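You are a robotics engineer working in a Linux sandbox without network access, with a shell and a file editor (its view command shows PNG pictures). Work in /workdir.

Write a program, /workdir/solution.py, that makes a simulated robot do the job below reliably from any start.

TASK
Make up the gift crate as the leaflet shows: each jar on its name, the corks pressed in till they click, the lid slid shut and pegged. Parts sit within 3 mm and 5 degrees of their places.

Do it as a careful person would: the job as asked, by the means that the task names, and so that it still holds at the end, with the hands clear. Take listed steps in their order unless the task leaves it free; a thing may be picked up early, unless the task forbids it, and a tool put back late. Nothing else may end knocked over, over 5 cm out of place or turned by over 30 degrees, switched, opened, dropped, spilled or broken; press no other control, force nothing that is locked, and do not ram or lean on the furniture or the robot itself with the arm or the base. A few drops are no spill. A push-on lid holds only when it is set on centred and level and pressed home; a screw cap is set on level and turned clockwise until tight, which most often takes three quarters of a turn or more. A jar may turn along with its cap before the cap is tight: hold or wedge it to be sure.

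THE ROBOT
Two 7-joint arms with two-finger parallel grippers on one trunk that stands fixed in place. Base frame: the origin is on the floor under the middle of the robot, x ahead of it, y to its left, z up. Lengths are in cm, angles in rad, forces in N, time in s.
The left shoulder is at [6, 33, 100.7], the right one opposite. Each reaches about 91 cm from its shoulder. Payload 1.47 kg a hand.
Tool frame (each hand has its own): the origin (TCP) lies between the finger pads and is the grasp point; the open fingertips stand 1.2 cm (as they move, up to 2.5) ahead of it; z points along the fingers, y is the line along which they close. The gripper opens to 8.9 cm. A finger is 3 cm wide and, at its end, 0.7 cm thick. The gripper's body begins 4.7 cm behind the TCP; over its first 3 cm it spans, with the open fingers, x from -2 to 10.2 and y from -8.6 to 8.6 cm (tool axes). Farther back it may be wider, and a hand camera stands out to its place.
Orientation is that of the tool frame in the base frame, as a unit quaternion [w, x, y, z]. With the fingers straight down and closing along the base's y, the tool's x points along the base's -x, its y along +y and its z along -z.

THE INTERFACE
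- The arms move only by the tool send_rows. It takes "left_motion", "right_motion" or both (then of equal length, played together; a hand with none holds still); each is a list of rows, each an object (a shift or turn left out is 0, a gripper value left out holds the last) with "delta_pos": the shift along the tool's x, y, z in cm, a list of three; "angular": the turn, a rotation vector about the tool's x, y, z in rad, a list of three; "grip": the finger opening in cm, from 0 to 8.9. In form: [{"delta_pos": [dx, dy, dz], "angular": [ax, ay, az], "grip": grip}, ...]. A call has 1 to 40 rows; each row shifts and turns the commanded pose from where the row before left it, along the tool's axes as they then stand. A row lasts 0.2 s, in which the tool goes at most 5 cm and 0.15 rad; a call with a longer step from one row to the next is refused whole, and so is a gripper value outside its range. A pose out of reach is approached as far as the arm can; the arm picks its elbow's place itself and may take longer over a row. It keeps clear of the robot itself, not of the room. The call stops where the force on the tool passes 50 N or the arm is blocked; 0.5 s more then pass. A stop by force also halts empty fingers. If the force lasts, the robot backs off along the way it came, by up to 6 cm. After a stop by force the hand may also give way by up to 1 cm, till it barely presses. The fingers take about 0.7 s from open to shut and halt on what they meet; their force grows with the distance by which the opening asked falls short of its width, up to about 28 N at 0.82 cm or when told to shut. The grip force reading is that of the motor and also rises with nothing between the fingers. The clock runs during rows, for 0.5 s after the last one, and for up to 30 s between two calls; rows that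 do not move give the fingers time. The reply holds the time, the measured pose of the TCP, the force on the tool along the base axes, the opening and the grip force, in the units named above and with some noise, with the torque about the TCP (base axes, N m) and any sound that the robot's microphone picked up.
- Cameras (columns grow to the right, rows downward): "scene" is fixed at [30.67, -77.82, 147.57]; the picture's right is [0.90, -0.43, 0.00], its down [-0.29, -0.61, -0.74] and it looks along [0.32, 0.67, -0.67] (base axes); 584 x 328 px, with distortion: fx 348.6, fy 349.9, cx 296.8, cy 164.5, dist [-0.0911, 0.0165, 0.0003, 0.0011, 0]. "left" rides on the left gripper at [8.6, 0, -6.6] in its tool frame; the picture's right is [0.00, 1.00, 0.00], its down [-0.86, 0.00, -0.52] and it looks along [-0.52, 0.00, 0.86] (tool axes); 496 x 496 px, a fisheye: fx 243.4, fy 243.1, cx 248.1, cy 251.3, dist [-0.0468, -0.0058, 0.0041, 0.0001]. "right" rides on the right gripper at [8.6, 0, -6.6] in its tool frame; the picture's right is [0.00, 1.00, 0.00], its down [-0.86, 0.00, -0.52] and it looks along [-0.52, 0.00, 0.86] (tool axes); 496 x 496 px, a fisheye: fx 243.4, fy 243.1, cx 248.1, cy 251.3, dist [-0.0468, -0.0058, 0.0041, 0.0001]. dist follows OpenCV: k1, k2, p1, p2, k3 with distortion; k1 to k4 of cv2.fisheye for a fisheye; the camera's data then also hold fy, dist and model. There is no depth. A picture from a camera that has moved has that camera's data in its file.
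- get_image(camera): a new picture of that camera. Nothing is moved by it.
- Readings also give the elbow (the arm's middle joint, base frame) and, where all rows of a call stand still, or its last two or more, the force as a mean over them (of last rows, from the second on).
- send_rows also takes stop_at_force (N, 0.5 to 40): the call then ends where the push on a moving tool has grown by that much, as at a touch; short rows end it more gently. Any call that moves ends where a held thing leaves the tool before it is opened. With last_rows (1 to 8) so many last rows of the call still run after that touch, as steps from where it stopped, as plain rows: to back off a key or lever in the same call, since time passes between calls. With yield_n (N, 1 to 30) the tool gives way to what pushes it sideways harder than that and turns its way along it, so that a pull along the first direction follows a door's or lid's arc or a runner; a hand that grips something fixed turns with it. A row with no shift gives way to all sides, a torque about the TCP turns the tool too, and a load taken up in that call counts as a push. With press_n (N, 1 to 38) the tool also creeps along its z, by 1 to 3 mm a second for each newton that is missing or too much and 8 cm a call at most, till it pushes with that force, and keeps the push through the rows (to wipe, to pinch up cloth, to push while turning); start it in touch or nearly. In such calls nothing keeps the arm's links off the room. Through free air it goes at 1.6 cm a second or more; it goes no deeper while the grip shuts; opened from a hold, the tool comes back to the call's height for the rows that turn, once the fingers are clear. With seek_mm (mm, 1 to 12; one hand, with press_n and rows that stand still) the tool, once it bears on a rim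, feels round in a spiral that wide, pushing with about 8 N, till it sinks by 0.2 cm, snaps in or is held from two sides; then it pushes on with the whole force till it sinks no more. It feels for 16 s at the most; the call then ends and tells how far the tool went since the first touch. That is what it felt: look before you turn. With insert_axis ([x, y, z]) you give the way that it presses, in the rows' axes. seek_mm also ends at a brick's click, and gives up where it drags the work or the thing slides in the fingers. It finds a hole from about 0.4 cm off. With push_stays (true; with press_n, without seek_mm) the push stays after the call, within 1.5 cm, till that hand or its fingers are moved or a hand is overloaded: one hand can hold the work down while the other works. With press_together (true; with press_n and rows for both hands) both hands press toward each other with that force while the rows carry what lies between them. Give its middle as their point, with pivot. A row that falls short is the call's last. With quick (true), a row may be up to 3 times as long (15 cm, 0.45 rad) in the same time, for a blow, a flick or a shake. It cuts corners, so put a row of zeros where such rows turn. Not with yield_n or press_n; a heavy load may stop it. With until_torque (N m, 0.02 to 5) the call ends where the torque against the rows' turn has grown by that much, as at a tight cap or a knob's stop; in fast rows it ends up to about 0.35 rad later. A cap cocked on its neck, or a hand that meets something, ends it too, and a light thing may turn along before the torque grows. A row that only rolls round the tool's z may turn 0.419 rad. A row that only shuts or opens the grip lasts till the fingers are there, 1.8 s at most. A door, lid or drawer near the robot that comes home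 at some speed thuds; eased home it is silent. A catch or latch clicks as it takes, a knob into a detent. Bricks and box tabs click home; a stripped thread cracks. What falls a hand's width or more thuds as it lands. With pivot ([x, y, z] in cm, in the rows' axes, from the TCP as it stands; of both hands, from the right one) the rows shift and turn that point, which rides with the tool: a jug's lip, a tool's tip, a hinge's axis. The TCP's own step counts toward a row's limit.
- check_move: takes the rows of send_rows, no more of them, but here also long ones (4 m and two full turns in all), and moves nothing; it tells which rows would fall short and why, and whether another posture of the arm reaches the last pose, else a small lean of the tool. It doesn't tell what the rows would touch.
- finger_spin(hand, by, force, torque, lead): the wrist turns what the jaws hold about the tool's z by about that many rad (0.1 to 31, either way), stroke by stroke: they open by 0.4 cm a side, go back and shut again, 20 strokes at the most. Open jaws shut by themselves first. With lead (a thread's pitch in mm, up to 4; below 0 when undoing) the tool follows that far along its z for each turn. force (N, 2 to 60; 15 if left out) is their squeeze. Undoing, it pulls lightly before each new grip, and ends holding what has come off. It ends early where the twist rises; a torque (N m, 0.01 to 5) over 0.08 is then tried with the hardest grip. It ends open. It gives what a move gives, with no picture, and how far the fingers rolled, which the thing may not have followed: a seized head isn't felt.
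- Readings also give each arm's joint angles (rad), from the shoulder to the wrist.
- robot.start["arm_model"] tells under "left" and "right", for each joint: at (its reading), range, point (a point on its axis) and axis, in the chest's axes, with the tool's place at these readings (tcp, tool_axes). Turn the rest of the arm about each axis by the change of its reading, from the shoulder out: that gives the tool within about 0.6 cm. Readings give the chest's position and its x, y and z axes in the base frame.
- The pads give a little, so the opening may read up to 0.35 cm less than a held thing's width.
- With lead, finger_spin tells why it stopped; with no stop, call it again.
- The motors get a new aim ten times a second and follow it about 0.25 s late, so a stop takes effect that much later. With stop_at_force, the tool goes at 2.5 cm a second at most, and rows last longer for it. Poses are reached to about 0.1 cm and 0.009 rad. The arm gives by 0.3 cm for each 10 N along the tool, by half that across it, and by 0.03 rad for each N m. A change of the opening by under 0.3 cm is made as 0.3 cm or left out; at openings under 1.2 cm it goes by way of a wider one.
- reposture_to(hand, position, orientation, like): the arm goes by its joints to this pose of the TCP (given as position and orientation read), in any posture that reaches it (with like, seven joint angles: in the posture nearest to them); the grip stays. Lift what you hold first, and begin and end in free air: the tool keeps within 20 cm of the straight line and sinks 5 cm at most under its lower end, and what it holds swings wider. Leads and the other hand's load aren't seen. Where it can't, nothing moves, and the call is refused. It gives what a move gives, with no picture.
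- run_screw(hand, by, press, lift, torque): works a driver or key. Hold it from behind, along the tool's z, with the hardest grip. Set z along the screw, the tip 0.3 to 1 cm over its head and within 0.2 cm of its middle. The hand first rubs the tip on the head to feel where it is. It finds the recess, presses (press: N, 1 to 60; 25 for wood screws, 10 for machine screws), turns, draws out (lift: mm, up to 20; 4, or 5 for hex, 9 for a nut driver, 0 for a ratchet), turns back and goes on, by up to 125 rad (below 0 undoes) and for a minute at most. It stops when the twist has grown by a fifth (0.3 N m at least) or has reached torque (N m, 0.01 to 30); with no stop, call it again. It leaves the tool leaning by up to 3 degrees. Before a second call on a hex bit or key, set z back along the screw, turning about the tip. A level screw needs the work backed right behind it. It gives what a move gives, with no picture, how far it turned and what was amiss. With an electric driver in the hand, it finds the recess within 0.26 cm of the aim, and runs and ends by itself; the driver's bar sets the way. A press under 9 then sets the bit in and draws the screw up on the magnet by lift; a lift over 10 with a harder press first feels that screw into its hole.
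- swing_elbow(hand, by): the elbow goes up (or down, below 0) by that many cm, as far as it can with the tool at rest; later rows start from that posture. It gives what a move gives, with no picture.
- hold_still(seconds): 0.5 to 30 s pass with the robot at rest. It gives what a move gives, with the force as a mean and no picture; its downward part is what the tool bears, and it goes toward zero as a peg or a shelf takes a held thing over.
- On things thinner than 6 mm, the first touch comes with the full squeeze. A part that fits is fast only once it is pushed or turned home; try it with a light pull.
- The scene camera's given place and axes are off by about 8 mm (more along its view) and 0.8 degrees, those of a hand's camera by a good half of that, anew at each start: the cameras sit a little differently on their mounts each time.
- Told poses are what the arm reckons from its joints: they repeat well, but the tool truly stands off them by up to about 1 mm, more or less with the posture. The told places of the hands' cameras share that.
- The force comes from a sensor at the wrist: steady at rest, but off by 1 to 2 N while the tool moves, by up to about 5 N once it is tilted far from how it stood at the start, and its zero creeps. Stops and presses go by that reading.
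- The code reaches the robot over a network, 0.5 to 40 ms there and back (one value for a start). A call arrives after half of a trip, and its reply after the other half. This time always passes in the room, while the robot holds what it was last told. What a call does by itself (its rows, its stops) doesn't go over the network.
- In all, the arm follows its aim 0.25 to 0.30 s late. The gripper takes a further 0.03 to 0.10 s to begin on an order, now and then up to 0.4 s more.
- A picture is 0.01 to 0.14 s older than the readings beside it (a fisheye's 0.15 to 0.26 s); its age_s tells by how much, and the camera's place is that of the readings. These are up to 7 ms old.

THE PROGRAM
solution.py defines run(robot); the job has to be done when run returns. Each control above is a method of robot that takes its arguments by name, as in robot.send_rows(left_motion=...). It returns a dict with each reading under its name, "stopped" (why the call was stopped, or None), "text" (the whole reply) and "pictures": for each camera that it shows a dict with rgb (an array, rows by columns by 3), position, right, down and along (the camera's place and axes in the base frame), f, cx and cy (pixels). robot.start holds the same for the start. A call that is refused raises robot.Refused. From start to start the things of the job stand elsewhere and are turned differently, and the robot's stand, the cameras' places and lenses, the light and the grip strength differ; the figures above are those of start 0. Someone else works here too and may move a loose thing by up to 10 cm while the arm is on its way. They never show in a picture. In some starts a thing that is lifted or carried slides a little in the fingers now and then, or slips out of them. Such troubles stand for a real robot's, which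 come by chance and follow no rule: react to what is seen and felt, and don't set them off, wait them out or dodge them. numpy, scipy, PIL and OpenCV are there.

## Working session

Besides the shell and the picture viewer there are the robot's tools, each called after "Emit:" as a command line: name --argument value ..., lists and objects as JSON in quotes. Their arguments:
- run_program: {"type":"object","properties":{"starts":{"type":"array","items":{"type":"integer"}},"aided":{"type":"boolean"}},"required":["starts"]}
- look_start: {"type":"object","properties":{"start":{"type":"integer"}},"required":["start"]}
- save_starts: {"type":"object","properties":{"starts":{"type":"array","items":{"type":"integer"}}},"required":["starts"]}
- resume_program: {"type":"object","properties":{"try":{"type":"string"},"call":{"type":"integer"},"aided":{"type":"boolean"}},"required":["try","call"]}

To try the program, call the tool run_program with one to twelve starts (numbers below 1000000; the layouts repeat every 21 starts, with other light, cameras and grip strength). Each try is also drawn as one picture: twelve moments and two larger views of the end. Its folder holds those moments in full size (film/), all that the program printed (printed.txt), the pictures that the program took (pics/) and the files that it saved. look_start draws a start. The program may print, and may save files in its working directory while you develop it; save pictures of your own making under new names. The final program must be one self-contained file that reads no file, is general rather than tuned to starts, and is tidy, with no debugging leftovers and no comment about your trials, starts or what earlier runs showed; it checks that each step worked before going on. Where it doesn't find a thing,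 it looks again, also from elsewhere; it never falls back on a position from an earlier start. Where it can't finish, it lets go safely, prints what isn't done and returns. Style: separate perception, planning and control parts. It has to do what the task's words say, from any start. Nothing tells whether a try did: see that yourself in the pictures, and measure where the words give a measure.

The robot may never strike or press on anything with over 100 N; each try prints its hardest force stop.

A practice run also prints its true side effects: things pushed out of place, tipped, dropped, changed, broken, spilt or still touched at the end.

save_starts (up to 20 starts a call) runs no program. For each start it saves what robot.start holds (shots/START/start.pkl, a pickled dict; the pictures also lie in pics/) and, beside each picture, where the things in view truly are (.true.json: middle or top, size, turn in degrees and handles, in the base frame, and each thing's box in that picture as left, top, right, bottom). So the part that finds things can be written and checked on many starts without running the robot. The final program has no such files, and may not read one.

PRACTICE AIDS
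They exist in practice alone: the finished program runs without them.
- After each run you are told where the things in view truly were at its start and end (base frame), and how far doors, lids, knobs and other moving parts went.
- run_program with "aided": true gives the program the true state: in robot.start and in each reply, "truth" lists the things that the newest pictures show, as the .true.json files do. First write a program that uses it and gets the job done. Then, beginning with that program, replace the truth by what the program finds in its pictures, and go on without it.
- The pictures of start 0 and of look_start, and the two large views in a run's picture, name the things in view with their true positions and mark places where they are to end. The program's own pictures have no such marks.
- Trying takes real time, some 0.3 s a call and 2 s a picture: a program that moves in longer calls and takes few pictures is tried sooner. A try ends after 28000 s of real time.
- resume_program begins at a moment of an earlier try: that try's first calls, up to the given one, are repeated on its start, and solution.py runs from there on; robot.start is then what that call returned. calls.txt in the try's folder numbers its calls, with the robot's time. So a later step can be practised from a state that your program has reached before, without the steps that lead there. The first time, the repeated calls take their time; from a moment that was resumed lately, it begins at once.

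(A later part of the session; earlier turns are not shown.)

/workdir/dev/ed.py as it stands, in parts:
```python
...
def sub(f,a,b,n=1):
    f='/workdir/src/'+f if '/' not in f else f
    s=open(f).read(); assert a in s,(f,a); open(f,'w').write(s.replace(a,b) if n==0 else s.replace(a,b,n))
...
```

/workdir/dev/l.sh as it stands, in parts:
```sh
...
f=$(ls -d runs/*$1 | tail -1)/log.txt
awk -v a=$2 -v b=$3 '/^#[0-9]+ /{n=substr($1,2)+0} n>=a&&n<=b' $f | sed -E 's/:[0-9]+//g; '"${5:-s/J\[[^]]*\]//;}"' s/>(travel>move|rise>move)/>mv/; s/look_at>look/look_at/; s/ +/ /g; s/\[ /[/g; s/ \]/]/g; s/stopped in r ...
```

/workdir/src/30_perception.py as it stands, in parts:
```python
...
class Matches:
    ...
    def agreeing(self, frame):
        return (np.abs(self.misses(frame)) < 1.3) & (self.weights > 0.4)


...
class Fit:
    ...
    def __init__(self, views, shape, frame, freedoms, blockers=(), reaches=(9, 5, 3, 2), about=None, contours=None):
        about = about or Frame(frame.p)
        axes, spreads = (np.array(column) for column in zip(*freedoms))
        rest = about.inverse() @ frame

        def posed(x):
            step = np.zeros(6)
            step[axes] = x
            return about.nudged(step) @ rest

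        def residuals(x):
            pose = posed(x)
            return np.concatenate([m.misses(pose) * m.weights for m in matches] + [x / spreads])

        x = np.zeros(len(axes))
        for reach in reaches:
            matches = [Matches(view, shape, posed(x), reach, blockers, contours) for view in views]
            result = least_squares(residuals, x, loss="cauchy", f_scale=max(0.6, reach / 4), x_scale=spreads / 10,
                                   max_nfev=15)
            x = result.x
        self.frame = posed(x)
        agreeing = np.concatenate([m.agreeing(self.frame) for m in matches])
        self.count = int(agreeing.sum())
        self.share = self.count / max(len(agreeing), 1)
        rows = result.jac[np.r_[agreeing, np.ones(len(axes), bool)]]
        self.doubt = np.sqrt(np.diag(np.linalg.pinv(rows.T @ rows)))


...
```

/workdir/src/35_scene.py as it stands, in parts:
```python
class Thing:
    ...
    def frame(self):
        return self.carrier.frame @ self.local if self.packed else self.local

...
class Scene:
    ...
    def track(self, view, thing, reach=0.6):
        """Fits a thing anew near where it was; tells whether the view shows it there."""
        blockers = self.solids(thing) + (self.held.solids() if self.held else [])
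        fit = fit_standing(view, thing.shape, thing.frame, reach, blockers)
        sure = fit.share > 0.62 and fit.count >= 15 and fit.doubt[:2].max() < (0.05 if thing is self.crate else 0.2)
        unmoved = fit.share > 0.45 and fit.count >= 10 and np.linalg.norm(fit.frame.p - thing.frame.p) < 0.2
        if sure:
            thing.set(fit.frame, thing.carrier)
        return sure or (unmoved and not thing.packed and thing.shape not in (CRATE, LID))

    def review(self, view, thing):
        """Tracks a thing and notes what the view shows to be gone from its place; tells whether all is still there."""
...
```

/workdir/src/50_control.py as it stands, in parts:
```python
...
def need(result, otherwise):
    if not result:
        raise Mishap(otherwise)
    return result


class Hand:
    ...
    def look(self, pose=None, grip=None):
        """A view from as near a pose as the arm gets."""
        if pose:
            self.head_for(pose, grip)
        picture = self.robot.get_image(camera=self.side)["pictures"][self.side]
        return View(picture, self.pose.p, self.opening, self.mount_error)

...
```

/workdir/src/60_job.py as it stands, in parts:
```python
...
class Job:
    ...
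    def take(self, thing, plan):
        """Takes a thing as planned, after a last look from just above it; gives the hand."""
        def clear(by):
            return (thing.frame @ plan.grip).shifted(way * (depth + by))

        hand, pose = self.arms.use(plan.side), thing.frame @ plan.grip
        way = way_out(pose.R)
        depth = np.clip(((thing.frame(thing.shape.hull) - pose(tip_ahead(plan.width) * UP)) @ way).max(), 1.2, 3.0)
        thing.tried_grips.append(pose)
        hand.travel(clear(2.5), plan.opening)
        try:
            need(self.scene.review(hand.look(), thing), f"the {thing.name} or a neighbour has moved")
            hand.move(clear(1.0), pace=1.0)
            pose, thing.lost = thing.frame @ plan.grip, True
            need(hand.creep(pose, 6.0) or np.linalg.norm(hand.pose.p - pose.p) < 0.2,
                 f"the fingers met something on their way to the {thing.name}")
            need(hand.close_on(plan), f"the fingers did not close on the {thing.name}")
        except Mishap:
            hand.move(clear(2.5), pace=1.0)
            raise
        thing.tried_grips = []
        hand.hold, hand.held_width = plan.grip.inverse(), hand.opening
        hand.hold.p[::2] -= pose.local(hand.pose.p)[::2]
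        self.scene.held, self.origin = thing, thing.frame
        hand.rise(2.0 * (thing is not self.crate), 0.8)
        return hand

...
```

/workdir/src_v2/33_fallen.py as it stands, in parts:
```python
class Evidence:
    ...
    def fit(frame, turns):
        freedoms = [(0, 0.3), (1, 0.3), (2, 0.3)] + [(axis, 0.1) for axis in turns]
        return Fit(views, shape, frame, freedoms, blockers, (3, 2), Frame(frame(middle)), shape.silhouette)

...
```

Emit:
run_program --starts '[97,98,99,100,101,102]' --aided true

```text
start 97: the program ran to its end; ended at 1444 s after 696 calls; force stops 0; side effects: none; picture: runs/035_start97/film.png
truly, at the start (base frame, cm): gift crate middle [70.4, -6.8, 77.7], turned -94.0 degrees; long divider middle [56.9, -4.8, 76.2], turned -94.0 degrees; short divider middle [57.8, -25.5, 76.2], turned 1.0 degrees; short divider middle [57.9, -29.9, 76.2], turned 1.0 degrees; short divider middle [57.9, -34.3, 76.2], turned 1.0 degrees; pesto jar middle [86.3, 34.4, 76.6], turned -74.0 degrees; olive jar middle [75.7, 32.4, 76.6], turned -85.0 degrees; pepper jar middle [78.6, 26.3, 76.6], turned -88.0 degrees; honey jar middle [76.2, 17.4, 76.6], turned -101.0 degrees; salt jar middle [66.3, 36.4, 76.1], turned -78.0 degrees; chilli jar middle [65.8, 29.5, 76.1], turned -81.0 degrees; juniper jar middle [68.9, 20.8, 76.1], turned -87.0 degrees; saffron jar middle [65.9, 12.0, 76.1], turned -103.0 degrees; sliding lid middle [80.6, -37.6, 75.0], turned -97.0 degrees; lid peg middle [55.5, -42.4, 76.6], turned -76.0 degrees; lid peg middle [59.4, -41.4, 76.6], turned -76.0 degrees
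truly, at the end (base frame, cm): gift crate middle [71.8, -2.7, 77.7], turned -89.0 degrees; sliding lid middle [71.7, -3.1, 81.4], turned -89.0 degrees; lid peg middle [75.9, -15.8, 81.5], turned -60.0 degrees; lid peg middle [67.9, -15.9, 81.5], turned -60.0 degrees; peg block middle [57.4, -42.0, 75.3], turned 14.0 degrees; divider rack middle [57.9, -29.9, 74.8], turned 1.0 degrees; divider rest middle [56.9, -4.8, 74.8], turned -94.0 degrees
nudged before short divider 1 [ 3.6 -0.6] 5
nudged before the salt jar's cork [2.6 3.4] -7
The crate is made up.
VERDICT jars 8 max 0.18 lid,pegs [ 0.8 -0.1  7.4] [13.6  3.9  7.5] [13.5 -4.1  7.5]
cpu 102 pics 151 calls 695

start 98: the program ran to its end; ended at 1461 s after 708 calls; force stops 0; side effects: none; picture: runs/035_start98/film.png
truly, at the start (base frame, cm): gift crate middle [70.9, -4.4, 77.7], turned -95.0 degrees; long divider middle [55.6, -10.1, 76.2], turned -91.0 degrees; short divider middle [57.1, -27.2, 76.2], turned 4.0 degrees; short divider middle [57.4, -31.6, 76.2], turned 4.0 degrees; short divider middle [57.7, -36.0, 76.2], turned 4.0 degrees; pesto jar middle [83.4, 23.9, 76.6], turned -71.0 degrees; olive jar middle [76.1, 28.8, 76.6], turned -88.0 degrees; pepper jar middle [75.1, 21.4, 76.6], turned -79.0 degrees; honey jar middle [76.9, 13.9, 76.6], turned -92.0 degrees; salt jar middle [78.8, 35.4, 76.1], turned -65.0 degrees; chilli jar middle [67.8, 29.5, 76.1], turned -66.0 degrees; juniper jar middle [68.5, 21.5, 76.1], turned -98.0 degrees; saffron jar middle [67.6, 14.0, 76.1], turned -85.0 degrees; sliding lid middle [73.5, -38.9, 75.0], turned -85.0 degrees; lid peg middle [54.1, -45.7, 76.6], turned -90.0 degrees; lid peg middle [58.1, -45.7, 76.6], turned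 -90.0 degrees
truly, at the end (base frame, cm): gift crate middle [71.3, -2.2, 77.7], turned -92.0 degrees; sliding lid middle [71.3, -2.6, 81.4], turned -92.0 degrees; lid peg middle [66.8, -15.2, 81.5], turned -77.0 degrees; lid peg middle [74.8, -15.5, 81.4], turned -77.0 degrees; peg block middle [56.0, -45.7, 75.3], turned 0.0 degrees; divider rack middle [57.4, -31.6, 74.8], turned 4.0 degrees; divider rest middle [55.6, -10.1, 74.8], turned -91.0 degrees
nudged before short divider 1 [ 3.  -4.7] 10
nudged before the salt jar's cork [5.3 3.9] -5
The crate is made up.
VERDICT jars 8 max 0.27 lid,pegs [0.8 0.  7.4] [13.5 -4.   7.5] [13.6  4.   7.4]
cpu 99 pics 149 calls 707

start 99: the program ran to its end; ended at 1272 s after 591 calls; force stops 0; side effects: none; picture: runs/035_start99/film.png
truly, at the start (base frame, cm): gift crate middle [71.1, -4.0, 77.7], turned -82.0 degrees; long divider middle [56.0, -2.1, 76.2], turned -97.0 degrees; short divider middle [58.2, -25.3, 76.2], turned -5.0 degrees; short divider middle [57.8, -29.7, 76.2], turned -5.0 degrees; short divider middle [57.4, -34.1, 76.2], turned -5.0 degrees; pesto jar middle [85.6, 26.7, 76.6], turned -68.0 degrees; olive jar middle [83.9, 19.2, 76.6], turned -91.0 degrees; pepper jar middle [76.1, 22.5, 76.6], turned -79.0 degrees; honey jar middle [74.7, 16.0, 76.6], turned -84.0 degrees; salt jar middle [75.3, 29.4, 76.1], turned -88.0 degrees; chilli jar middle [68.1, 29.8, 76.1], turned -90.0 degrees; juniper jar middle [65.4, 22.3, 76.1], turned -92.0 degrees; saffron jar middle [67.1, 15.6, 76.1], turned -88.0 degrees; sliding lid middle [75.1, -39.1, 75.0], turned -93.0 degrees; lid peg middle [53.9, -44.8, 76.6], turned -70.0 degrees; lid peg middle [57.7, -43.4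, 76.6], turned -70.0 degrees
truly, at the end (base frame, cm): gift crate middle [71.0, -7.1, 77.7], turned -71.0 degrees; long divider middle [70.9, -6.7, 76.4], turned -71.0 degrees; short divider middle [70.9, -6.7, 76.4], turned 19.0 degrees; short divider middle [68.8, -0.6, 76.4], turned 19.0 degrees; short divider middle [73.0, -12.7, 76.4], turned 20.0 degrees; pesto jar middle [70.8, 3.5, 77.2], turned -4.0 degrees; olive jar middle [72.9, -2.6, 77.2], turned -86.0 degrees; pepper jar middle [75.0, -8.7, 77.2], turned -45.0 degrees; honey jar middle [77.0, -14.7, 77.2], turned -96.0 degrees; salt jar middle [64.8, 1.3, 76.7], turned -56.0 degrees; chilli jar middle [66.9, -4.7, 76.7], turned -71.0 degrees; juniper jar middle [69.0, -10.7, 76.7], turned -101.0 degrees; saffron jar middle [71.0, -16.8, 76.7], turned -89.0 degrees; sliding lid middle [75.1, -39.1, 75.0], turned -93.0 degrees; lid peg middle [53.9, -44.8, 76.6], turned -70.0 degrees; lid peg middle [57.7, -43.4, 76.6], turned -70.0 degrees
nudged before the long divider [ 5.4 -0.1] 1
nudged before the saffron jar [ 5.8 -2.6] 8
Trouble with the saffron jar's cork: the cork or a neighbour has moved.
Trouble with the saffron jar's cork: the cork or a neighbour has moved.
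Trouble with the saffron jar's cork: the cork or a neighbour has moved.
Trouble with the saffron jar's cork: the cork or a neighbour has moved.
Trouble with the saffron jar's cork: the cork or a neighbour has moved.
Trouble with the saffron jar's cork: the cork or a neighbour has moved.
Not done: the saffron jar's cork, the last check of the jars, the lid, peg 1, peg 2.
VERDICT jars 8 max 0.14 lid,pegs [32.  -6.5  1. ] [ 30.5 -28.4   2.6] [ 30.4 -24.4   2.6]
cpu 144 pics 144 calls 590

start 100: the program ran to its end; ended at 1385 s after 667 calls; force stops 0; side effects: none; picture: runs/035_start100/film.png
truly, at the start (base frame, cm): gift crate middle [75.5, -6.4, 77.7], turned -98.0 degrees; long divider middle [59.3, -1.1, 76.2], turned -103.0 degrees; short divider middle [58.5, -24.8, 76.2], turned -6.0 degrees; short divider middle [58.0, -29.2, 76.2], turned -6.0 degrees; short divider middle [57.5, -33.6, 76.2], turned -6.0 degrees; pesto jar middle [85.1, 37.7, 76.6], turned -89.0 degrees; olive jar middle [82.8, 23.1, 76.6], turned -63.0 degrees; pepper jar middle [74.8, 25.9, 76.6], turned -95.0 degrees; honey jar middle [74.1, 17.5, 76.6], turned -73.0 degrees; salt jar middle [76.4, 40.2, 76.1], turned -85.0 degrees; chilli jar middle [67.7, 32.7, 76.1], turned -74.0 degrees; juniper jar middle [68.5, 24.3, 76.1], turned -87.0 degrees; saffron jar middle [65.5, 18.0, 76.1], turned -91.0 degrees; sliding lid middle [75.3, -39.5, 75.0], turned -100.0 degrees; lid peg middle [54.9, -41.1, 76.6], turned -104.0 degrees; lid peg middle [58.8, -42.1, 76.6], turned -104.0 degrees
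truly, at the end (base frame, cm): gift crate middle [70.9, -1.2, 77.7], turned -99.0 degrees; sliding lid middle [70.8, -1.6, 81.4], turned -99.0 degrees; lid peg middle [64.8, -13.5, 81.5], turned -91.0 degrees; lid peg middle [72.7, -14.8, 81.4], turned -91.0 degrees; peg block middle [56.8, -41.6, 75.3], turned -14.0 degrees; divider rack middle [58.0, -29.2, 74.8], turned -7.0 degrees
nudged before short divider 3 [ 4.6 -1.4] -1
nudged before the salt jar [5.8 0.8] -1
The crate is made up.
VERDICT jars 8 max 0.18 lid,pegs [ 0.8 -0.   7.4] [13.5 -4.1  7.5] [13.6  3.9  7.4]
cpu 95 pics 147 calls 666

start 101: the program ran to its end; ended at 1731 s after 821 calls; force stops 0; side effects: none; picture: runs/035_start101/film.png
truly, at the start (base frame, cm): gift crate middle [69.9, -6.4, 77.7], turned -92.0 degrees; long divider middle [54.0, -8.7, 76.2], turned -95.0 degrees; short divider middle [58.1, -28.0, 76.2], turned -2.0 degrees; short divider middle [57.9, -32.4, 76.2], turned -2.0 degrees; short divider middle [57.7, -36.8, 76.2], turned -2.0 degrees; pesto jar middle [75.6, 40.5, 76.6], turned -84.0 degrees; olive jar middle [79.6, 29.2, 76.6], turned -83.0 degrees; pepper jar middle [77.5, 22.1, 76.6], turned -108.0 degrees; honey jar middle [83.7, 14.1, 76.6], turned -77.0 degrees; salt jar middle [68.4, 38.4, 76.1], turned -85.0 degrees; chilli jar middle [70.2, 31.8, 76.1], turned -72.0 degrees; juniper jar middle [67.6, 22.9, 76.1], turned -51.0 degrees; saffron jar middle [70.0, 12.3, 76.1], turned -61.0 degrees; sliding lid middle [77.1, -39.0, 75.0], turned -82.0 degrees; lid peg middle [56.9, -47.1, 76.6], turned -122.0 degrees; lid peg middle [60.3, -49.2, 76.6], turned -122.0 degrees
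truly, at the end (base frame, cm): gift crate middle [70.4, -6.1, 77.7], turned -88.0 degrees; sliding lid middle [70.4, -6.5, 81.4], turned -88.0 degrees; lid peg middle [66.8, -19.4, 81.5], turned -105.0 degrees; lid peg middle [74.8, -19.2, 81.5], turned -106.0 degrees; peg block middle [58.6, -48.1, 75.3], turned -32.0 degrees; divider rack middle [57.9, -32.5, 74.8], turned -3.0 degrees; divider rest middle [54.0, -8.7, 74.8], turned -95.0 degrees
Trouble with the long divider: the long divider slipped out of the fingers.
nudged before short divider 1 [4.2 1.1] 2
Trouble with short divider 1: the right arm falls short.
Trouble with the pepper jar: the pepper jar slipped out of the fingers.
nudged before the saffron jar [5.7 1.7] 10
nudged before the lid [ 4.5 -4.9] -7
Trouble with the lid: the crate or a neighbour has moved.
The crate is made up.
VERDICT jars 8 max 0.26 lid,pegs [ 0.8 -0.   7.4] [13.6 -4.1  7.5] [13.6  3.9  7.5]
cpu 121 pics 175 calls 820

start 102: the program ran to its end; ended at 1472 s after 707 calls; force stops 0; side effects: none; picture: runs/035_start102/film.png
truly, at the start (base frame, cm): gift crate middle [72.0, -4.8, 77.7], turned -88.0 degrees; long divider middle [57.6, -7.1, 76.2], turned -95.0 degrees; short divider middle [58.3, -28.9, 76.2], turned -10.0 degrees; short divider middle [57.6, -33.2, 76.2], turned -10.0 degrees; short divider middle [56.9, -37.5, 76.2], turned -10.0 degrees; pesto jar middle [83.5, 30.1, 76.6], turned -94.0 degrees; olive jar middle [74.5, 30.9, 76.6], turned -96.0 degrees; pepper jar middle [81.6, 20.0, 76.6], turned -88.0 degrees; honey jar middle [74.2, 14.8, 76.6], turned -89.0 degrees; salt jar middle [68.2, 40.0, 76.1], turned -99.0 degrees; chilli jar middle [66.9, 31.5, 76.1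], turned -88.0 degrees; juniper jar middle [70.1, 23.7, 76.1], turned -88.0 degrees; saffron jar middle [68.1, 16.2, 76.1], turned -83.0 degrees; sliding lid middle [80.9, -38.8, 75.0], turned -90.0 degrees; lid peg middle [56.0, -49.4, 76.6], turned -85.0 degrees; lid peg middle [60.0, -49.1, 76.6], turned -85.0 degrees
truly, at the end (base frame, cm): gift crate middle [70.1, 0.1, 77.7], turned -77.0 degrees; sliding lid middle [70.1, -0.3, 81.4], turned -77.0 degrees; lid peg middle [76.8, -11.9, 81.5], turned -72.0 degrees; lid peg middle [69.0, -13.7, 81.5], turned -72.0 degrees; peg block middle [58.0, -49.3, 75.3], turned 5.0 degrees; divider rack middle [57.6, -33.2, 74.8], turned -9.0 degrees; divider rest middle [57.6, -7.1, 74.8], turned -95.0 degrees
nudged before short divider 2 [2.5 1.6] 7
Trouble with short divider 2: the right arm falls short.
nudged before the juniper jar's cork [3.2 4.7] 4
The crate is made up.
VERDICT jars 8 max 0.18 lid,pegs [ 0.8 -0.1  7.4] [13.6  3.8  7.5] [13.6 -4.2  7.5]
cpu 96 pics 150 calls 706
```

```bash
cd /workdir; awk '/STEP 32 /{n++} n==1||n==2' runs/035_start99/log.txt | sed 's/J\[[^]]*\]//; s/stopped in row/STOP/' | cut -c1-190 | head -48; cat runs/035_*/log.txt | grep "^SHORT" | sort -k2 -n | tail -4 | cut -c1-150;  cat runs/035_*/log.txt | grep "^GUIDES" | tr '\n' ';' | sed 's/GUIDES//g'; echo; cat dev/jerr2.py | head -30
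```

```text
STEP 32 the saffron jar's cork after call 498
#499 1026s r nearer:1919>use:1913>park:1885>head_for:1842>move:1808 p[ 57.93 -42.    96.1 ] a[ 0.  6. -0.] F[1.  0.4 0. ] w0.0 g22.4   
#500 1028s l glance:1978>look_at:1898>look:1892>head_for:1842>move:1808 p[47.57 39.47 88.02] a[ 4. 10.  0.] F[-0.4  0.3  0.8] w8.84 g0.1   
#501 PIC 110 l set_cork:2347>fetch:2220>locate:1984>glance:1978>look_at:1898>look:1893 
   fit cork2 [54.91 39.98 74.  ] y0.0 t0.0 moved [-0.01  0.02  0.  ] n50 sh1.00 dbt0.02 
   plan_move left c0.2 w3.5/4.9 [0.   0.   3.33] z[ 0.  0. -1.] y[ 0.13 -0.99  0.  ] to [58. -2. 74.] halfway True 0.7s
#502 1031s l fetch:2226>take:2089>travel:1847>head_for:1842>move:1808 p[54.92 40.03 81.1 ] a[7. 0. 0.] F[-0.7  0.5  0.6] w4.95 g0.1   
#503 PIC 111 l set_cork:2347>fetch:2226>take:2091>look:1893 
   fit cork2 [54.91 39.96 74.  ] y0.0 t0.0 moved [-0.03  0.02  0.  ] n49 sh0.98 dbt0.02 
#504 1033s l set_cork:2347>fetch:2226>take:2092>move:1808 p[54.91 39.91 79.61] a[7. 0. 0.] F[-1.1  0.3  0.8] w4.95 g0.0   
#505 1036s l set_cork:2347>fetch:2226>take:2094>creep:2601>creep:1854 p[54.93 39.98 77.42] a[ 7. -0. -0.] F[-0.9  0.6  0.8] w4.95 g0.0   
#506 1037s l set_cork:2347>fetch:2226>take:2096>close_on:1817>grip:1867 p[54.93 39.98 77.42] a[ 7. -0. -0.] F[-0.9  0.6  0.7] w3.52 g28.1   
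#507 1039s l set_cork:2347>fetch:2226>take:2104>rise:1826>move:1808 p[54.9  40.   79.43] a[ 7. -0. -0.] F[-0.7  0.7  0.6] w3.52 g27.8   
#508 1046s l fetch:2236>set_down:2116>travel:1847>head_for:1842>move:1808 p[57.98 -2.01 80.5 ] a[15. -0.  0.] F[-0.9  0.6  0.6] w3.52 g27.9   
#509 1047s l set_cork:2347>fetch:2236>set_down:2120>move:1808 p[57.98 -2.02 80.51] a[15. -0.  0.] F[-0.9  0.6  0.5] w3.52 g27.7   
#510 1050s l set_cork:2347>fetch:2236>set_down:2121>creep:2601>creep:1854 p[57.97 -2.04 77.75] a[15. -0.  0.] F[-0.7  0.5  0.8] w3.52 g28.5   
#511 1052s l set_cork:2347>fetch:2236>set_down:2122>creep:2601>creep:1854 p[57.99 -2.04 77.4 ] a[15. -0.  0.] F[-0.3  0.3  1. ] w3.52 g28.1  STOP 9 (left hand): the force on the tool changed
#512 1053s l set_cork:2347>fetch:2236>set_down:2123>leave:2110>grip:1867 p[57.98 -2.04 77.4 ] a[15. -0.  0.] F[-0.4  0.2  0.8] w4.93 g0.0   
#513 1055s l fetch:2236>set_down:2123>leave:2111>rise:1826>move:1808 p[57.98 -2.03 80.37] a[15. -0.  0.] F[-0.6  0.2  0.6] w4.93 g0.0   
#514 1060s l nearer:1919>use:1913>park:1885>head_for:1842>move:1808 p[58.01 42.05 96.06] a[-0.  6.  0.] F[-0.7  0.4  0.7] w4.93 g0.0   
#515 1063s r glance:1978>look_at:1898>look:1892>head_for:1842>move:1808 p[50.89 -3.94 88.06] a[15. 10.  0.] F[ 1.1 -0.1  0.3] w8.89 g0.0   
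#516 PIC 112 r set_cork:2347>fetch:2220>locate:1984>glance:1978>look_at:1898>look:1893 
   fit cork2 [58.01 -2.05 74.  ] y7.5 t0.0 moved [-0.02 -0.01  0.  ] n50 sh1.00 dbt0.02 
   plan_move right c1.1 w3.5/4.9 [0.74 0.31 3.33] z[ 0.  0. -1.] y[ 0.38 -0.92  0.  ] to [ 70.98 -16.76  78.2 ] halfway False 0.6s
#517 1066s r fetch:2226>take:2089>travel:1847>head_for:1842>move:1808 p[58.72 -1.73 81.15] a[22. -0.  0.] F[0.8 0.3 0.5] w4.88 g0.1   
#518 PIC 113 r set_cork:2347>fetch:2226>take:2091>look:1893 
   fit cork2 [58.01 -2.05 74.  ] y0.0 t0.0 moved [0. 0. 0.] n0 sh0.00 dbt2.00 
#519 1067s r set_cork:2347>fetch:2226>take:2098>move:1808 p[58.7  -1.74 81.16] a[22. -0.  0.] F[0.8 0.3 0.7] w4.88 g0.0   
PRINT Trouble with the saffron jar's cork: the cork or a neighbour has moved.
STEP 32 the saffron jar's cork after call 519
#520 1071s r let_go:2610>let_go:2479>park:1885>head_for:1842>move:1808 p[ 58.04 -42.05  96.04] a[0. 6. 0.] F[1.3 0.3 0.2] w4.88 g0.0   
#521 1074s r glance:1978>look_at:1898>look:1892>head_for:1842>move:1808 p[63.55 -8.01 88.1 ] a[11. 10.  0.] F[1.1 0.  0.3] w8.89 g0.0   
#522 PIC 114 r set_cork:2347>fetch:2220>locate:1986>glance:1978>look_at:1898>look:1893 
   fit wood16 [70.85 -6.68 74.  ] y-70.4 t0.0 moved [0.02 0.04 0.  ] n352 sh0.95 dbt0.02 gift crate err [-0.02  0.05]
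#523 1077s r seek:1952>look_at:1898>look:1892>head_for:1842>move:1808 p[50.88 -4.06 88.59] a[15. 10. -0.] F[1.4 0.4 0.4] w8.89 g0.1   
#524 PIC 115 r fetch:2220>locate:1994>find_fallen:2568>find_fallen:1965>seek:1952>look_at:1898>look:1893 
#525 1080s r seek:1952>look_at:1898>look:1892>head_for:1842>move:1808 p[51.84  6.76 83.39] a[-55.  32.  -0.] F[2.1 0.1 0.3] w8.89 g0.0   
#526 PIC 116 r fetch:2220>locate:1994>find_fallen:2568>find_fallen:1965>seek:1952>look_at:1898>look:1893 
#527 1085s r seek:1952>look_at:1898>look:1892>head_for:1842>move:1808 p[48.76 -7.52 83.46] a[31. 32. -0.] F[ 1.9 -0.2  0. ] w8.89 g0.0   
#528 PIC 117 r fetch:2220>locate:1994>find_fallen:2568>find_fallen:1965>seek:1952>look_at:1898>look:1893 
#529 1089s r seek:1952>look_at:1898>look:1892>head_for:1842>move:1808 p[ 62.81 -11.59  84.9 ] a[117.  33.  -0.] F[-0.7  0.3  0.9] w8.89 g0.0   
#530 PIC 118 r fetch:2220>locate:1994>find_fallen:2568>find_fallen:1965>seek:1952>look_at:1898>look:1893 
   fit chilli2 [66.92 -4.62 74.6 ] y-70.4 t0.0 moved [-0.02  0.02  0.  ] n26 sh0.87 dbt0.03 chilli jar err [0.02 0.08]
   fit salt2 [64.76  1.35 74.6 ] y-70.4 t0.0 moved [ 0.02 -0.    0.  ] n27 sh0.90 dbt0.03 salt jar err [-0.04  0.05]
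   fit cork2 [64.74  1.34 78.05] y-70.4 t0.0 moved [ 0.   -0.01  0.  ] n47 sh0.94 dbt0.02 
   fit cork2 [66.88 -4.62 78.05] y-70.4 t0.0 moved [0.01 0.02 0.  ] n50 sh1.00 dbt0.02 
   fit cork2 [58.07 -2.11 73.97] y130.9 t3.9 moved [ 0.19  0.22 -0.06] n390 sh0.84 dbt0.03 
   fit cork2 [58.02 -2.04 73.95] y-38.7 t0.0 moved [-0.02  0.02 -0.02] n405 sh0.87 dbt0.04 
SHORT 0.33 [0.07 0.31 0.08] shut_lid:2424
SHORT 0.35 [ 0.08  0.01 -0.33] fit_divider:2307>in_guides:2597>in_guides:2290>lower:2205
SHORT 0.35 [0.08 0.33 0.02] shut_lid:2424
SHORT 0.36 [0.06 0.33 0.13] shut_lid:2424
 True -0.20 0.23; True -0.17 0.17; True -0.12 0.19; True -0.21 0.16; True -0.22 0.15; True -0.12 0.20; True -0.14 0.17; True -0.13 0.21; True -0.11 0.21; True -0.16 0.16; True -0.19 0.19; True -0.20 0.19; True -0.11 0.24; True -0.16 0.19; True -0.13 0.23; True -0.11 0.22; True -0.10 0.26; True -0.15 0.18; True -0.13 0.22; True -0.14 0.22; True -0.11 0.25; True -0.21 0.10; True -0.13 0.18; True -0.03 0.27;
import sys,glob,numpy as np,re,pickle
from scipy.optimize import least_squares
np.set_printoptions(precision=2,suppress=True,linewidth=190)
exec(open('/workdir/src/00_head.py').read()); exec(open('/workdir/src/10_geometry.py').read()); exec(open('/workdir/src/20_kit.py').read())
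D=[];O=[];TT=[]
for f in sorted(glob.glob(f'/workdir/runs/{sys.argv[1]}*/log.txt')):
    L=[l for l in open(f) if l.startswith('TRUTH')]
    if not L: continue
    T=eval(L[-1][6:]); h=open(f.replace('log.txt','states.pkl'),'rb')
    try:
        while 1: d=pickle.load(h)
    except EOFError: pass
    own={n.split()[0]:fr[0][:2] for n,fr,*_ in d['state']['things'] if 'jar' in n}
    c=[t for t in T if 'crate' in t['name']][0]
    # crate pose from crate, dividers, lid, pegs
    J={t['name'].split()[0]:np.array(t['centre']) for t in T if 'jar' in t['name']}
    if len(J)<8: continue
    def res(x):
        F=Frame.upright(x[0],x[1],74,x[2]); r=[(F((0.4,0,0))-c['centre'])[:2]/0.029,[(x[2]-np.radians(c['yaw']))/0.005]]
        for t in T:
            q=F.local(np.array(t['centre']))
            if 'short' in t['name']: r.append([(q[0]-6.4*round(q[0]/6.4))/0.06,q[1]/0.045])
            if 'long' in t['name']: r.append(q[:2]/0.05)
            if 'peg' in t['name']: r.append([(q[0]-13.6)/0.06,(abs(q[1])-4)/0.06])
        return np.concatenate(r)
    x=least_squares(res,[*c['centre'][:2],np.radians(c['yaw'])]).x; F=Frame.upright(x[0],x[1],74,x[2])
    t=np.array([F.local(J[n])[:2]-CELLS[n][:2] for n in CELLS]); o=np.array([own[n]-CELLS[n][:2] for n in CELLS])
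    print(f.split('/')[-2],'true',np.linalg.norm(t,axis=1),'own',np.linalg.norm(o,axis=1)); D.append(t-o); O.append(o); TT.append(t)
for n,A in (('true-own',D),('own',O),('true',TT)): print(n,'mean',np.mean(A,0).ravel(),'\n     std ',np.std(A,0).ravel())
```

```bash
cd /workdir; python3 - <<'E'
exec(open('dev/ed.py').read())
sub('30_perception.py','''        self.count = int(agreeing.sum())
        self.share = self.count / max(len(agreeing), 1)
''','''        self.count, self.hidden = int(agreeing.sum()), len(agreeing) < 14
        self.share = self.count / max(len(agreeing), 1)
''')
sub('35_scene.py','''        unmoved = fit.share > 0.45 and fit.count >= 10 and np.linalg.norm(fit.frame.p - thing.frame.p) < 0.2
''','''        unmoved = fit.hidden or (fit.share > 0.45 and np.linalg.norm(fit.frame.p - thing.frame.p) < 0.2)
''')
sub('60_job.py','''            need(self.scene.review(hand.look(), thing), f"the {thing.name} or a neighbour has moved")
''','''            need(self.scene.review(hand.look(), thing) or len(thing.tried_grips) > 2,
                 f"the {thing.name} or a neighbour has moved")
''')
E
export OMP_NUM_THREADS=1; python3 dev/jerr2.py 032 | cut -c1-140; python3 dev/jerr2.py 035 | cut -c1-140; grep -n "falls short" -B3 runs/035_start10[12]/log.txt | sed 's/J\[[^]]*\]//' | cut -c1-190
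```

```text
032_start85 true [0.08 0.06 0.06 0.05 0.07 0.05 0.06 0.14] own [0.03 0.08 0.07 0.09 0.05 0.1  0.01 0.11]
032_start86 true [0.06 0.12 0.1  0.02 0.11 0.19 0.07 0.18] own [0.06 0.1  0.08 0.04 0.07 0.13 0.05 0.12]
032_start87 true [0.1  0.11 0.06 0.03 0.1  0.08 0.01 0.09] own [0.05 0.06 0.04 0.1  0.12 0.02 0.08 0.08]
032_start88 true [41.2  39.3  38.   38.18 39.55 35.57 33.05 32.86] own [93.08 84.82 74.1  71.68 86.32 76.54 68.04 65.9 ]
032_start89 true [0.15 0.06 0.12 0.09 0.21 0.14 0.07 0.19] own [0.06 0.12 0.12 0.12 0.13 0.04 0.02 0.13]
032_start90 true [0.06 0.07 0.06 0.03 0.09 0.1  0.06 0.1 ] own [0.09 0.07 0.09 0.07 0.07 0.11 0.03 0.11]
032_start91 true [0.12 0.06 0.07 0.11 0.06 0.1  0.15 0.09] own [0.1  0.11 0.08 0.08 0.1  0.01 0.14 0.11]
032_start92 true [0.08 0.03 0.04 0.13 0.1  0.16 0.17 0.09] own [0.05 0.02 0.04 0.1  0.11 0.11 0.15 0.05]
032_start93 true [0.14 0.06 0.08 0.09 0.17 0.07 0.07 0.07] own [0.11 0.06 0.05 0.05 0.11 0.05 0.06 0.07]
032_start94 true [0.1  0.07 0.1  0.1  0.08 0.15 0.14 0.19] own [0.07 0.05 0.11 0.05 0.06 0.13 0.12 0.14]
032_start95 true [0.08 0.11 0.06 0.12 0.11 0.12 0.08 0.11] own [0.06 0.11 0.04 0.13 0.12 0.04 0.1  0.1 ]
032_start96 true [0.06 0.07 0.12 0.07 0.19 0.02 0.1  0.09] own [0.05 0.04 0.07 0.06 0.1  0.08 0.09 0.09]
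true-own mean [-10.04  -4.78  -9.57  -3.77  -8.74  -3.09  -8.98  -1.7   -8.67  -5.74  -8.04  -4.55  -7.6   -3.5   -7.96  -2.02] 
     std  [33.3  15.76 31.77 12.5  29.05 10.24 29.8   5.72 28.8  19.   26.8  15.15 25.25 11.69 26.44  6.79]
own mean [7.29 2.76 6.7  2.11 5.95 1.56 5.87 0.96 6.37 3.45 5.77 2.74 5.26 2.09 5.24 1.45] 
     std  [24.05  9.1  22.35  7.11 19.8   5.27 19.56  3.21 20.97 11.35 19.19  8.89 17.54  6.78 17.63  4.64]
true mean [-2.75 -2.02 -2.87 -1.66 -2.79 -1.53 -3.12 -0.74 -2.3  -2.28 -2.26 -1.81 -2.34 -1.41 -2.72 -0.57] 
     std  [ 9.25  6.65  9.42  5.39  9.25  4.97 10.24  2.51  7.83  7.65  7.61  6.26  7.71  4.91  8.81  2.15]
035_start100 true [0.18 0.12 0.05 0.08 0.01 0.15 0.14 0.07] own [0.08 0.04 0.08 0.08 0.07 0.11 0.13 0.11]
035_start101 true [0.06 0.14 0.11 0.09 0.17 0.16 0.17 0.21] own [0.04 0.11 0.08 0.05 0.13 0.13 0.12 0.16]
035_start102 true [0.04 0.03 0.04 0.09 0.15 0.15 0.05 0.11] own [0.07 0.05 0.05 0.05 0.12 0.11 0.02 0.1 ]
035_start97 true [0.05 0.06 0.1  0.13 0.13 0.16 0.03 0.17] own [0.07 0.01 0.06 0.11 0.08 0.1  0.08 0.11]
035_start98 true [0.02 0.12 0.08 0.11 0.23 0.18 0.19 0.13] own [0.01 0.1  0.05 0.13 0.15 0.13 0.14 0.1 ]
035_start99 true [7.37 7.36 8.13 9.52 4.84 4.96 6.17 7.84] own [0.05 0.05 0.07 0.12 0.52 0.69 0.05 0.04]
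true-own mean [-1.18 -0.4  -1.23 -0.02 -1.29  0.42 -1.34  0.81 -0.72 -0.39 -0.85  0.01 -0.91  0.5  -0.98  0.9 ] 
     std  [2.57 0.95 2.76 0.06 2.93 0.88 3.08 1.77 1.66 0.93 1.98 0.07 2.03 1.04 2.18 1.93]
own mean [ 0.02  0.01 -0.01 -0.    0.01  0.01 -0.04 -0.01  0.03  0.12  0.07  0.18 -0.02  0.06 -0.07  0.03] 
     std  [0.03 0.05 0.05 0.05 0.05 0.03 0.05 0.06 0.05 0.19 0.13 0.19 0.04 0.07 0.02 0.07]
true mean [-1.16 -0.39 -1.24 -0.02 -1.28  0.43 -1.39  0.8  -0.69 -0.27 -0.78  0.19 -0.93  0.56 -1.05  0.93] 
     std  [2.58 0.94 2.74 0.08 2.91 0.86 3.09 1.73 1.67 0.76 1.86 0.12 2.03 1.04 2.16 1.9 ]
runs/035_start101/log.txt-229-#130 279s r fit_divider:2303>hover:2193>travel:1849>reposture:1875 p[ 57.98 -42.03  96.09] a[-0.  6.  0.] F[ 0.1  0.  -0.1] w0.28 g24.6   
runs/035_start101/log.txt-230-#131 283s r fit_divider:2303>hover:2193>travel:1850>head_for:1842>move:1808 p[70.48 -2.39 88.31] a[26.  1. -0.] F[ 0.  -0.3  0. ] w0.28 g25.1   
runs/035_start101/log.txt-231-#132 284s r fit_divider:2303>hover:2193>travel:1850>head_for:1842>move:1808 p[70.51 -2.15 88.16] a[26.  0.  0.] F[ 0.  -0.1 -0.1] w0.28 g25.2   
runs/035_start101/log.txt:232:PRINT Trouble with short divider 1: the right arm falls short.
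--
runs/035_start102/log.txt-230-#132 259s r fit_divider:2303>hover:2193>travel:1849>reposture:1875 p[ 58.01 -42.05  96.18] a[-0.  6.  0.] F[ 0.2 -0.3 -0.6] w0.29 g25.2   
runs/035_start102/log.txt-231-#133 263s r fit_divider:2303>hover:2193>travel:1850>head_for:1842>move:1808 p[71.09 -3.67 88.17] a[-18.   0.   0.] F[ 0.  -0.2 -0.8] w0.29 g24.7   
runs/035_start102/log.txt-232-#134 264s r fit_divider:2303>hover:2193>travel:1850>head_for:1842>move:1808 p[71.09 -3.59 88.14] a[-18.   0.   0.] F[ 0.  -0.2 -0.2] w0.29 g25.2   
runs/035_start102/log.txt:233:PRINT Trouble with short divider 2: the right arm falls short.
```

```bash
cd /workdir; for f in $(grep -l '.\{121,\}' src/*.py); do echo "== $f"; grep -n -B1 -A1 '.\{121,\}' $f | grep -v '^--' | grep ':  ' | cut -c1-170; done; for f in src/*.py; do echo "$f: $(head -c 3 $f | od -c | head -1) ... $(tail -c 3 $f | od -c | head -1)"; done; cat src/00_head.py
```

```text
== src/20_kit.py
118:        dabs += [(spin @ p, spin @ n, length * p[0], colour) for p, n, length, colour in zip(middles, normals, lengths, colours)
120:        strokes += [(spin @ p, spin[:, 1], 0.7 * p[0], spin @ a, spin @ b) for p, a, b in zip(corners[1:], normals, normals[1:])
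134:    strokes += [((x + dx, 0, z), UP, 0.7, *faces) for x, dx in product(slots, (-0.2, 0.2)) for z in np.linspace(*slot_zs, 4)[1:3]]
223:    profile = [(0, 0), (2.05, 0), (2.1, 0.5), (2.1, 1.9), (radius, top)] + [(1.46, top)] * (name in FRONT_ROW) + [(0, top)]
237:    profile = [(0, 0), (1.35, 0), (1.42, CORK_PLUG), (CORK_RADIUS, CORK_PLUG), (CORK_RADIUS, CORK_HEIGHT), (0, CORK_HEIGHT)]
== src/30_perception.py
75:                if np.arccos(np.clip(unit(solid.frame.p - self.eye.p) @ ahead, -1, 1)) < width + solid.size_from(self.eye.p)]
297:    fits = [Fit([view], CRATE, frame.raised(dz), sliding(CRATE) + [(2, 1.5), (3, 0.03), (4, 0.03)], (), (20, 12, 6, 3, 2))
== src/33_fallen.py
58:        tint = (tints[:, np.arange(seen.shape[1]), sketch.colours] * weights * seen).sum(1) / (weights.sum(1) + 0.05 * sketch.areas.sum())
63:        agree = edges[..., 0] * (ways[..., 1] ** 2 - ways[..., 0] ** 2) - 2 * edges[..., 1] * ways[..., 0] * ways[..., 1]
113:    middles, axes = map(np.vstack, zip(*(scatter(random, hull, shape.round, relief, centre, reach) for relief in (hard, soft))))
174:            total += np.sum(seen * np.minimum(sides / (before + after + 20).mean(-1), 0.25)) * abs(unit(frame.local(view.eye.p))[1])
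== src/40_planning.py
242:                options.append(Option(a + b + 2.0 * blocked, side, grip=grip, width=width, opening=opening, journey=journey))
== src/45_rescue.py
30:    solids = [solid.placed(Frame(-0.18 * UP)) for solid in scene.solids(without=thing)]    # the tips may just bear on them
87:        able = (stretch(hold.side, p, tool) < MAX_STRETCH - 3) & (tool[:, 2, 2] < 0.1) & (twist < 2.3) & (forearm[:, 2] < 0.85)
98:    for spot, yaw in product(free_spots(scene, thing, near, 3.2), np.radians((0, 25, -25, 50, -50, 75, -75, 100, -100))):
== src/50_control.py
90:            if not 0.3 < np.linalg.norm(self.pose.p - poses[-1].p) < 3.5 or np.linalg.norm(self.reading("wrist_force")) > 8:
137:        need(not free or np.linalg.norm([*miss.p, *(12.0 * turn_vector(miss.R))]) < 0.7, f"the {self.side} arm falls short")
== src/55_survey.py
42:        places = sorted((np.array([x, y, 0.0]) for _, x, y in LOOKOUTS), key=lambda place: np.hypot(*(place - last)[:2]))
100:            view = hand.look(calibration_poses(side, crate.frame.p + UP)[k - 1]) if k else hand.look_at(crate.frame.p, 28.0)
== src/60_job.py
321:            return need(plan_touch(hand.side, tips, self.crate.frame.yaw + np.pi / 2), "the crate's end is out of reach")
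343:                if hand.creep(along(LID_TRAVEL - 4.0, -sink), 4.0, 0.15) and hand.creep(along(LID_TRAVEL - 9.0, 0.0), 5.0):
408:        steps += [(f"short divider {k + 2}", self.fit_divider, SHORT_DIVIDER, Frame.upright(k * PITCH, 0, FLOOR, np.pi / 2))
src/00_head.py: 0000000   "   "   " ... 0000000   o   n  \n
src/10_geometry.py: 0000000   #       = ... 0000000   s   )  \n
src/20_kit.py: 0000000   #       = ... 0000000   S   }  \n
src/30_perception.py: 0000000   #       = ... 0000000   3   5  \n
src/33_fallen.py: 0000000  \n  \n   c ... 0000000   m   e  \n
src/35_scene.py: 0000000  \n  \n   c ... 0000000   )   )  \n
src/40_planning.py: 0000000   #       = ... 0000000   t   s  \n
src/45_rescue.py: 0000000  \n  \n   d ... 0000000   e   )  \n
src/50_control.py: 0000000   #       = ... 0000000   "   )  \n
src/55_survey.py: 0000000   #       = ... 0000000   e   )  \n
src/60_job.py: 0000000   #       = ... 0000000   (   )  \n
"""Makes up the gift crate: dividers, jars, corks, lid and pegs, in the leaflet's order.

The file has these parts: geometry and the robot's build, the kit's shapes, perception,
planning, control, and the job itself. Lengths are in cm, angles in rad, forces in N.
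"""
import re
from functools import lru_cache
from itertools import product

import cv2
import numpy as np
from scipy import ndimage
from scipy.optimize import least_squares
from scipy.spatial import ConvexHull
from scipy.spatial.transform import Rotation
```

```bash
cd /workdir; sed -n 112,137p src/20_kit.py; sed -n 220,226p src/20_kit.py; sed -n 235,239p src/20_kit.py; sed -n 70,78p src/30_perception.py; sed -n 294,300p src/30_perception.py
```

```text
    """A round part, given from the middle of its foot to that of its top, as drawn from its x side."""
    corners = np.array([(radius, 0.0, z) for radius, z in profile])
    middles, ways = (corners[1:] + corners[:-1]) / 2, np.diff(corners, axis=0)
    lengths, normals = np.linalg.norm(ways, axis=1), np.cross((0.0, 1.0, 0.0), unit(ways))
    dabs, strokes = [], []
    for spin in map(turn_z, np.radians(np.arange(0, 360, 40))):
        dabs += [(spin @ p, spin @ n, length * p[0], colour) for p, n, length, colour in zip(middles, normals, lengths, colours)
                 if (spin @ n)[0] > 0.3 or abs(n[2]) > 0.5]
        strokes += [(spin @ p, spin[:, 1], 0.7 * p[0], spin @ a, spin @ b) for p, a, b in zip(corners[1:], normals, normals[1:])
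                    if spin[0, 0] > 0 or abs(a[2]) + abs(b[2]) > 0.5]
    for spin, (p, way, length) in product(map(turn_z, (np.pi / 2, -np.pi / 2)), zip(middles, ways, lengths)):
        if way[2] > 0.7:
            strokes += [(spin @ (p + k * way), spin @ unit(way), length, (1, 0, 0), (1, 0, 0)) for k in (-0.25, 0.25)]
    return Sketch(dabs, strokes, np.vstack([ring(radius, z, 12) for radius, z in profile[1:-1]]))


def divider_sketch(half, slots, slot_zs):
    faces = FACE_TO_FACE
    xs = np.linspace(1 - half, half - 1, 2 * int(half / 2))
    dabs = [((x, 0, z), normal, 1.0, "plywood") for x, z, normal in product(xs, (0.7, 2.9), faces)]
    strokes = [((x, 0, z), (1, 0, 0), 2.0, *faces) for x, z in product(xs, (0, DIVIDER_HEIGHT))]
    strokes += [((x, 0, z), UP, 2.0, *faces) for x, z in product((-half, half), (0.7, 1.8, 2.9))]
    strokes += [((x + dx, 0, z), UP, 0.7, *faces) for x, dx in product(slots, (-0.2, 0.2)) for z in np.linspace(*slot_zs, 4)[1:3]]
    hull = np.vstack([line((-half, y, z), (half, y, z), 0.8) for y, z in product((-0.15, 0.15), (0, DIVIDER_HEIGHT))])
    return Sketch(dabs, strokes, hull)

    body = np.vstack([lathe((1.95, 0.0), (2.1, 0.3), (2.1, 3.0)), rings[0]])
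    shape = Shape(name, ring(radius, 0, 24)[:, :2], (2.2, top), [Outline(points) for points in rings],
                  [Solid.cylinder(2.1, (0, top))], [Outline(body)] + [Outline(points) for points in rings])
    profile = [(0, 0), (2.05, 0), (2.1, 0.5), (2.1, 1.9), (radius, top)] + [(1.46, top)] * (name in FRONT_ROW) + [(0, top)]
    shape.sketch = lathe_sketch(profile, [name, name, "label", name, name, name])
    shape.pinches = [(0.2 * z, (0, 0, z), ACROSS, 4.1, (1.2, 0.6, 0.0, -0.4)) for z in (0.8, top / 2, top - 0.8)]
    shape.pinches += [(1.2, (0, 0, top / 2), END_TO_END, top, (0.6, -0.3, -1.1, -1.35))]
    shape = Shape("cork", top[::2, :2], (CORK_PLUG, CORK_HEIGHT), [Outline(top)], solids,
                  [Outline(head), Outline(top), Outline(plug)], min_score=0.6)
    profile = [(0, 0), (1.35, 0), (1.42, CORK_PLUG), (CORK_RADIUS, CORK_PLUG), (CORK_RADIUS, CORK_HEIGHT), (0, CORK_HEIGHT)]
    shape.sketch = lathe_sketch(profile, ["cork"] * 5)
    shape.pinches = [(0.0, (0, 0, 1.35), ACROSS, 2 * CORK_RADIUS, (0.9, 0.4, 0.0)),
        """Those of the solids that may stand between the camera and the points."""
        rays = unit(points.reshape(-1, 3) - self.eye.p)
        ahead = unit(rays.mean(0))
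        width = np.arccos(np.clip((rays @ ahead).min(), -1, 1))
        return [solid for solid in solids
                if np.arccos(np.clip(unit(solid.frame.p - self.eye.p) @ ahead, -1, 1)) < width + solid.size_from(self.eye.p)]

    def likeness(self, colour):
        """How like a colour each pixel is, from 0 to 1."""

def fit_floating(view, frame):
    """Fits the crate with the freedoms that take up a camera's unknown mount error."""
    fits = [Fit([view], CRATE, frame.raised(dz), sliding(CRATE) + [(2, 1.5), (3, 0.03), (4, 0.03)], (), (20, 12, 6, 3, 2))
            for dz in (0.0, -0.8, 0.8)]
    return max(fits, key=lambda fit: fit.count)
```

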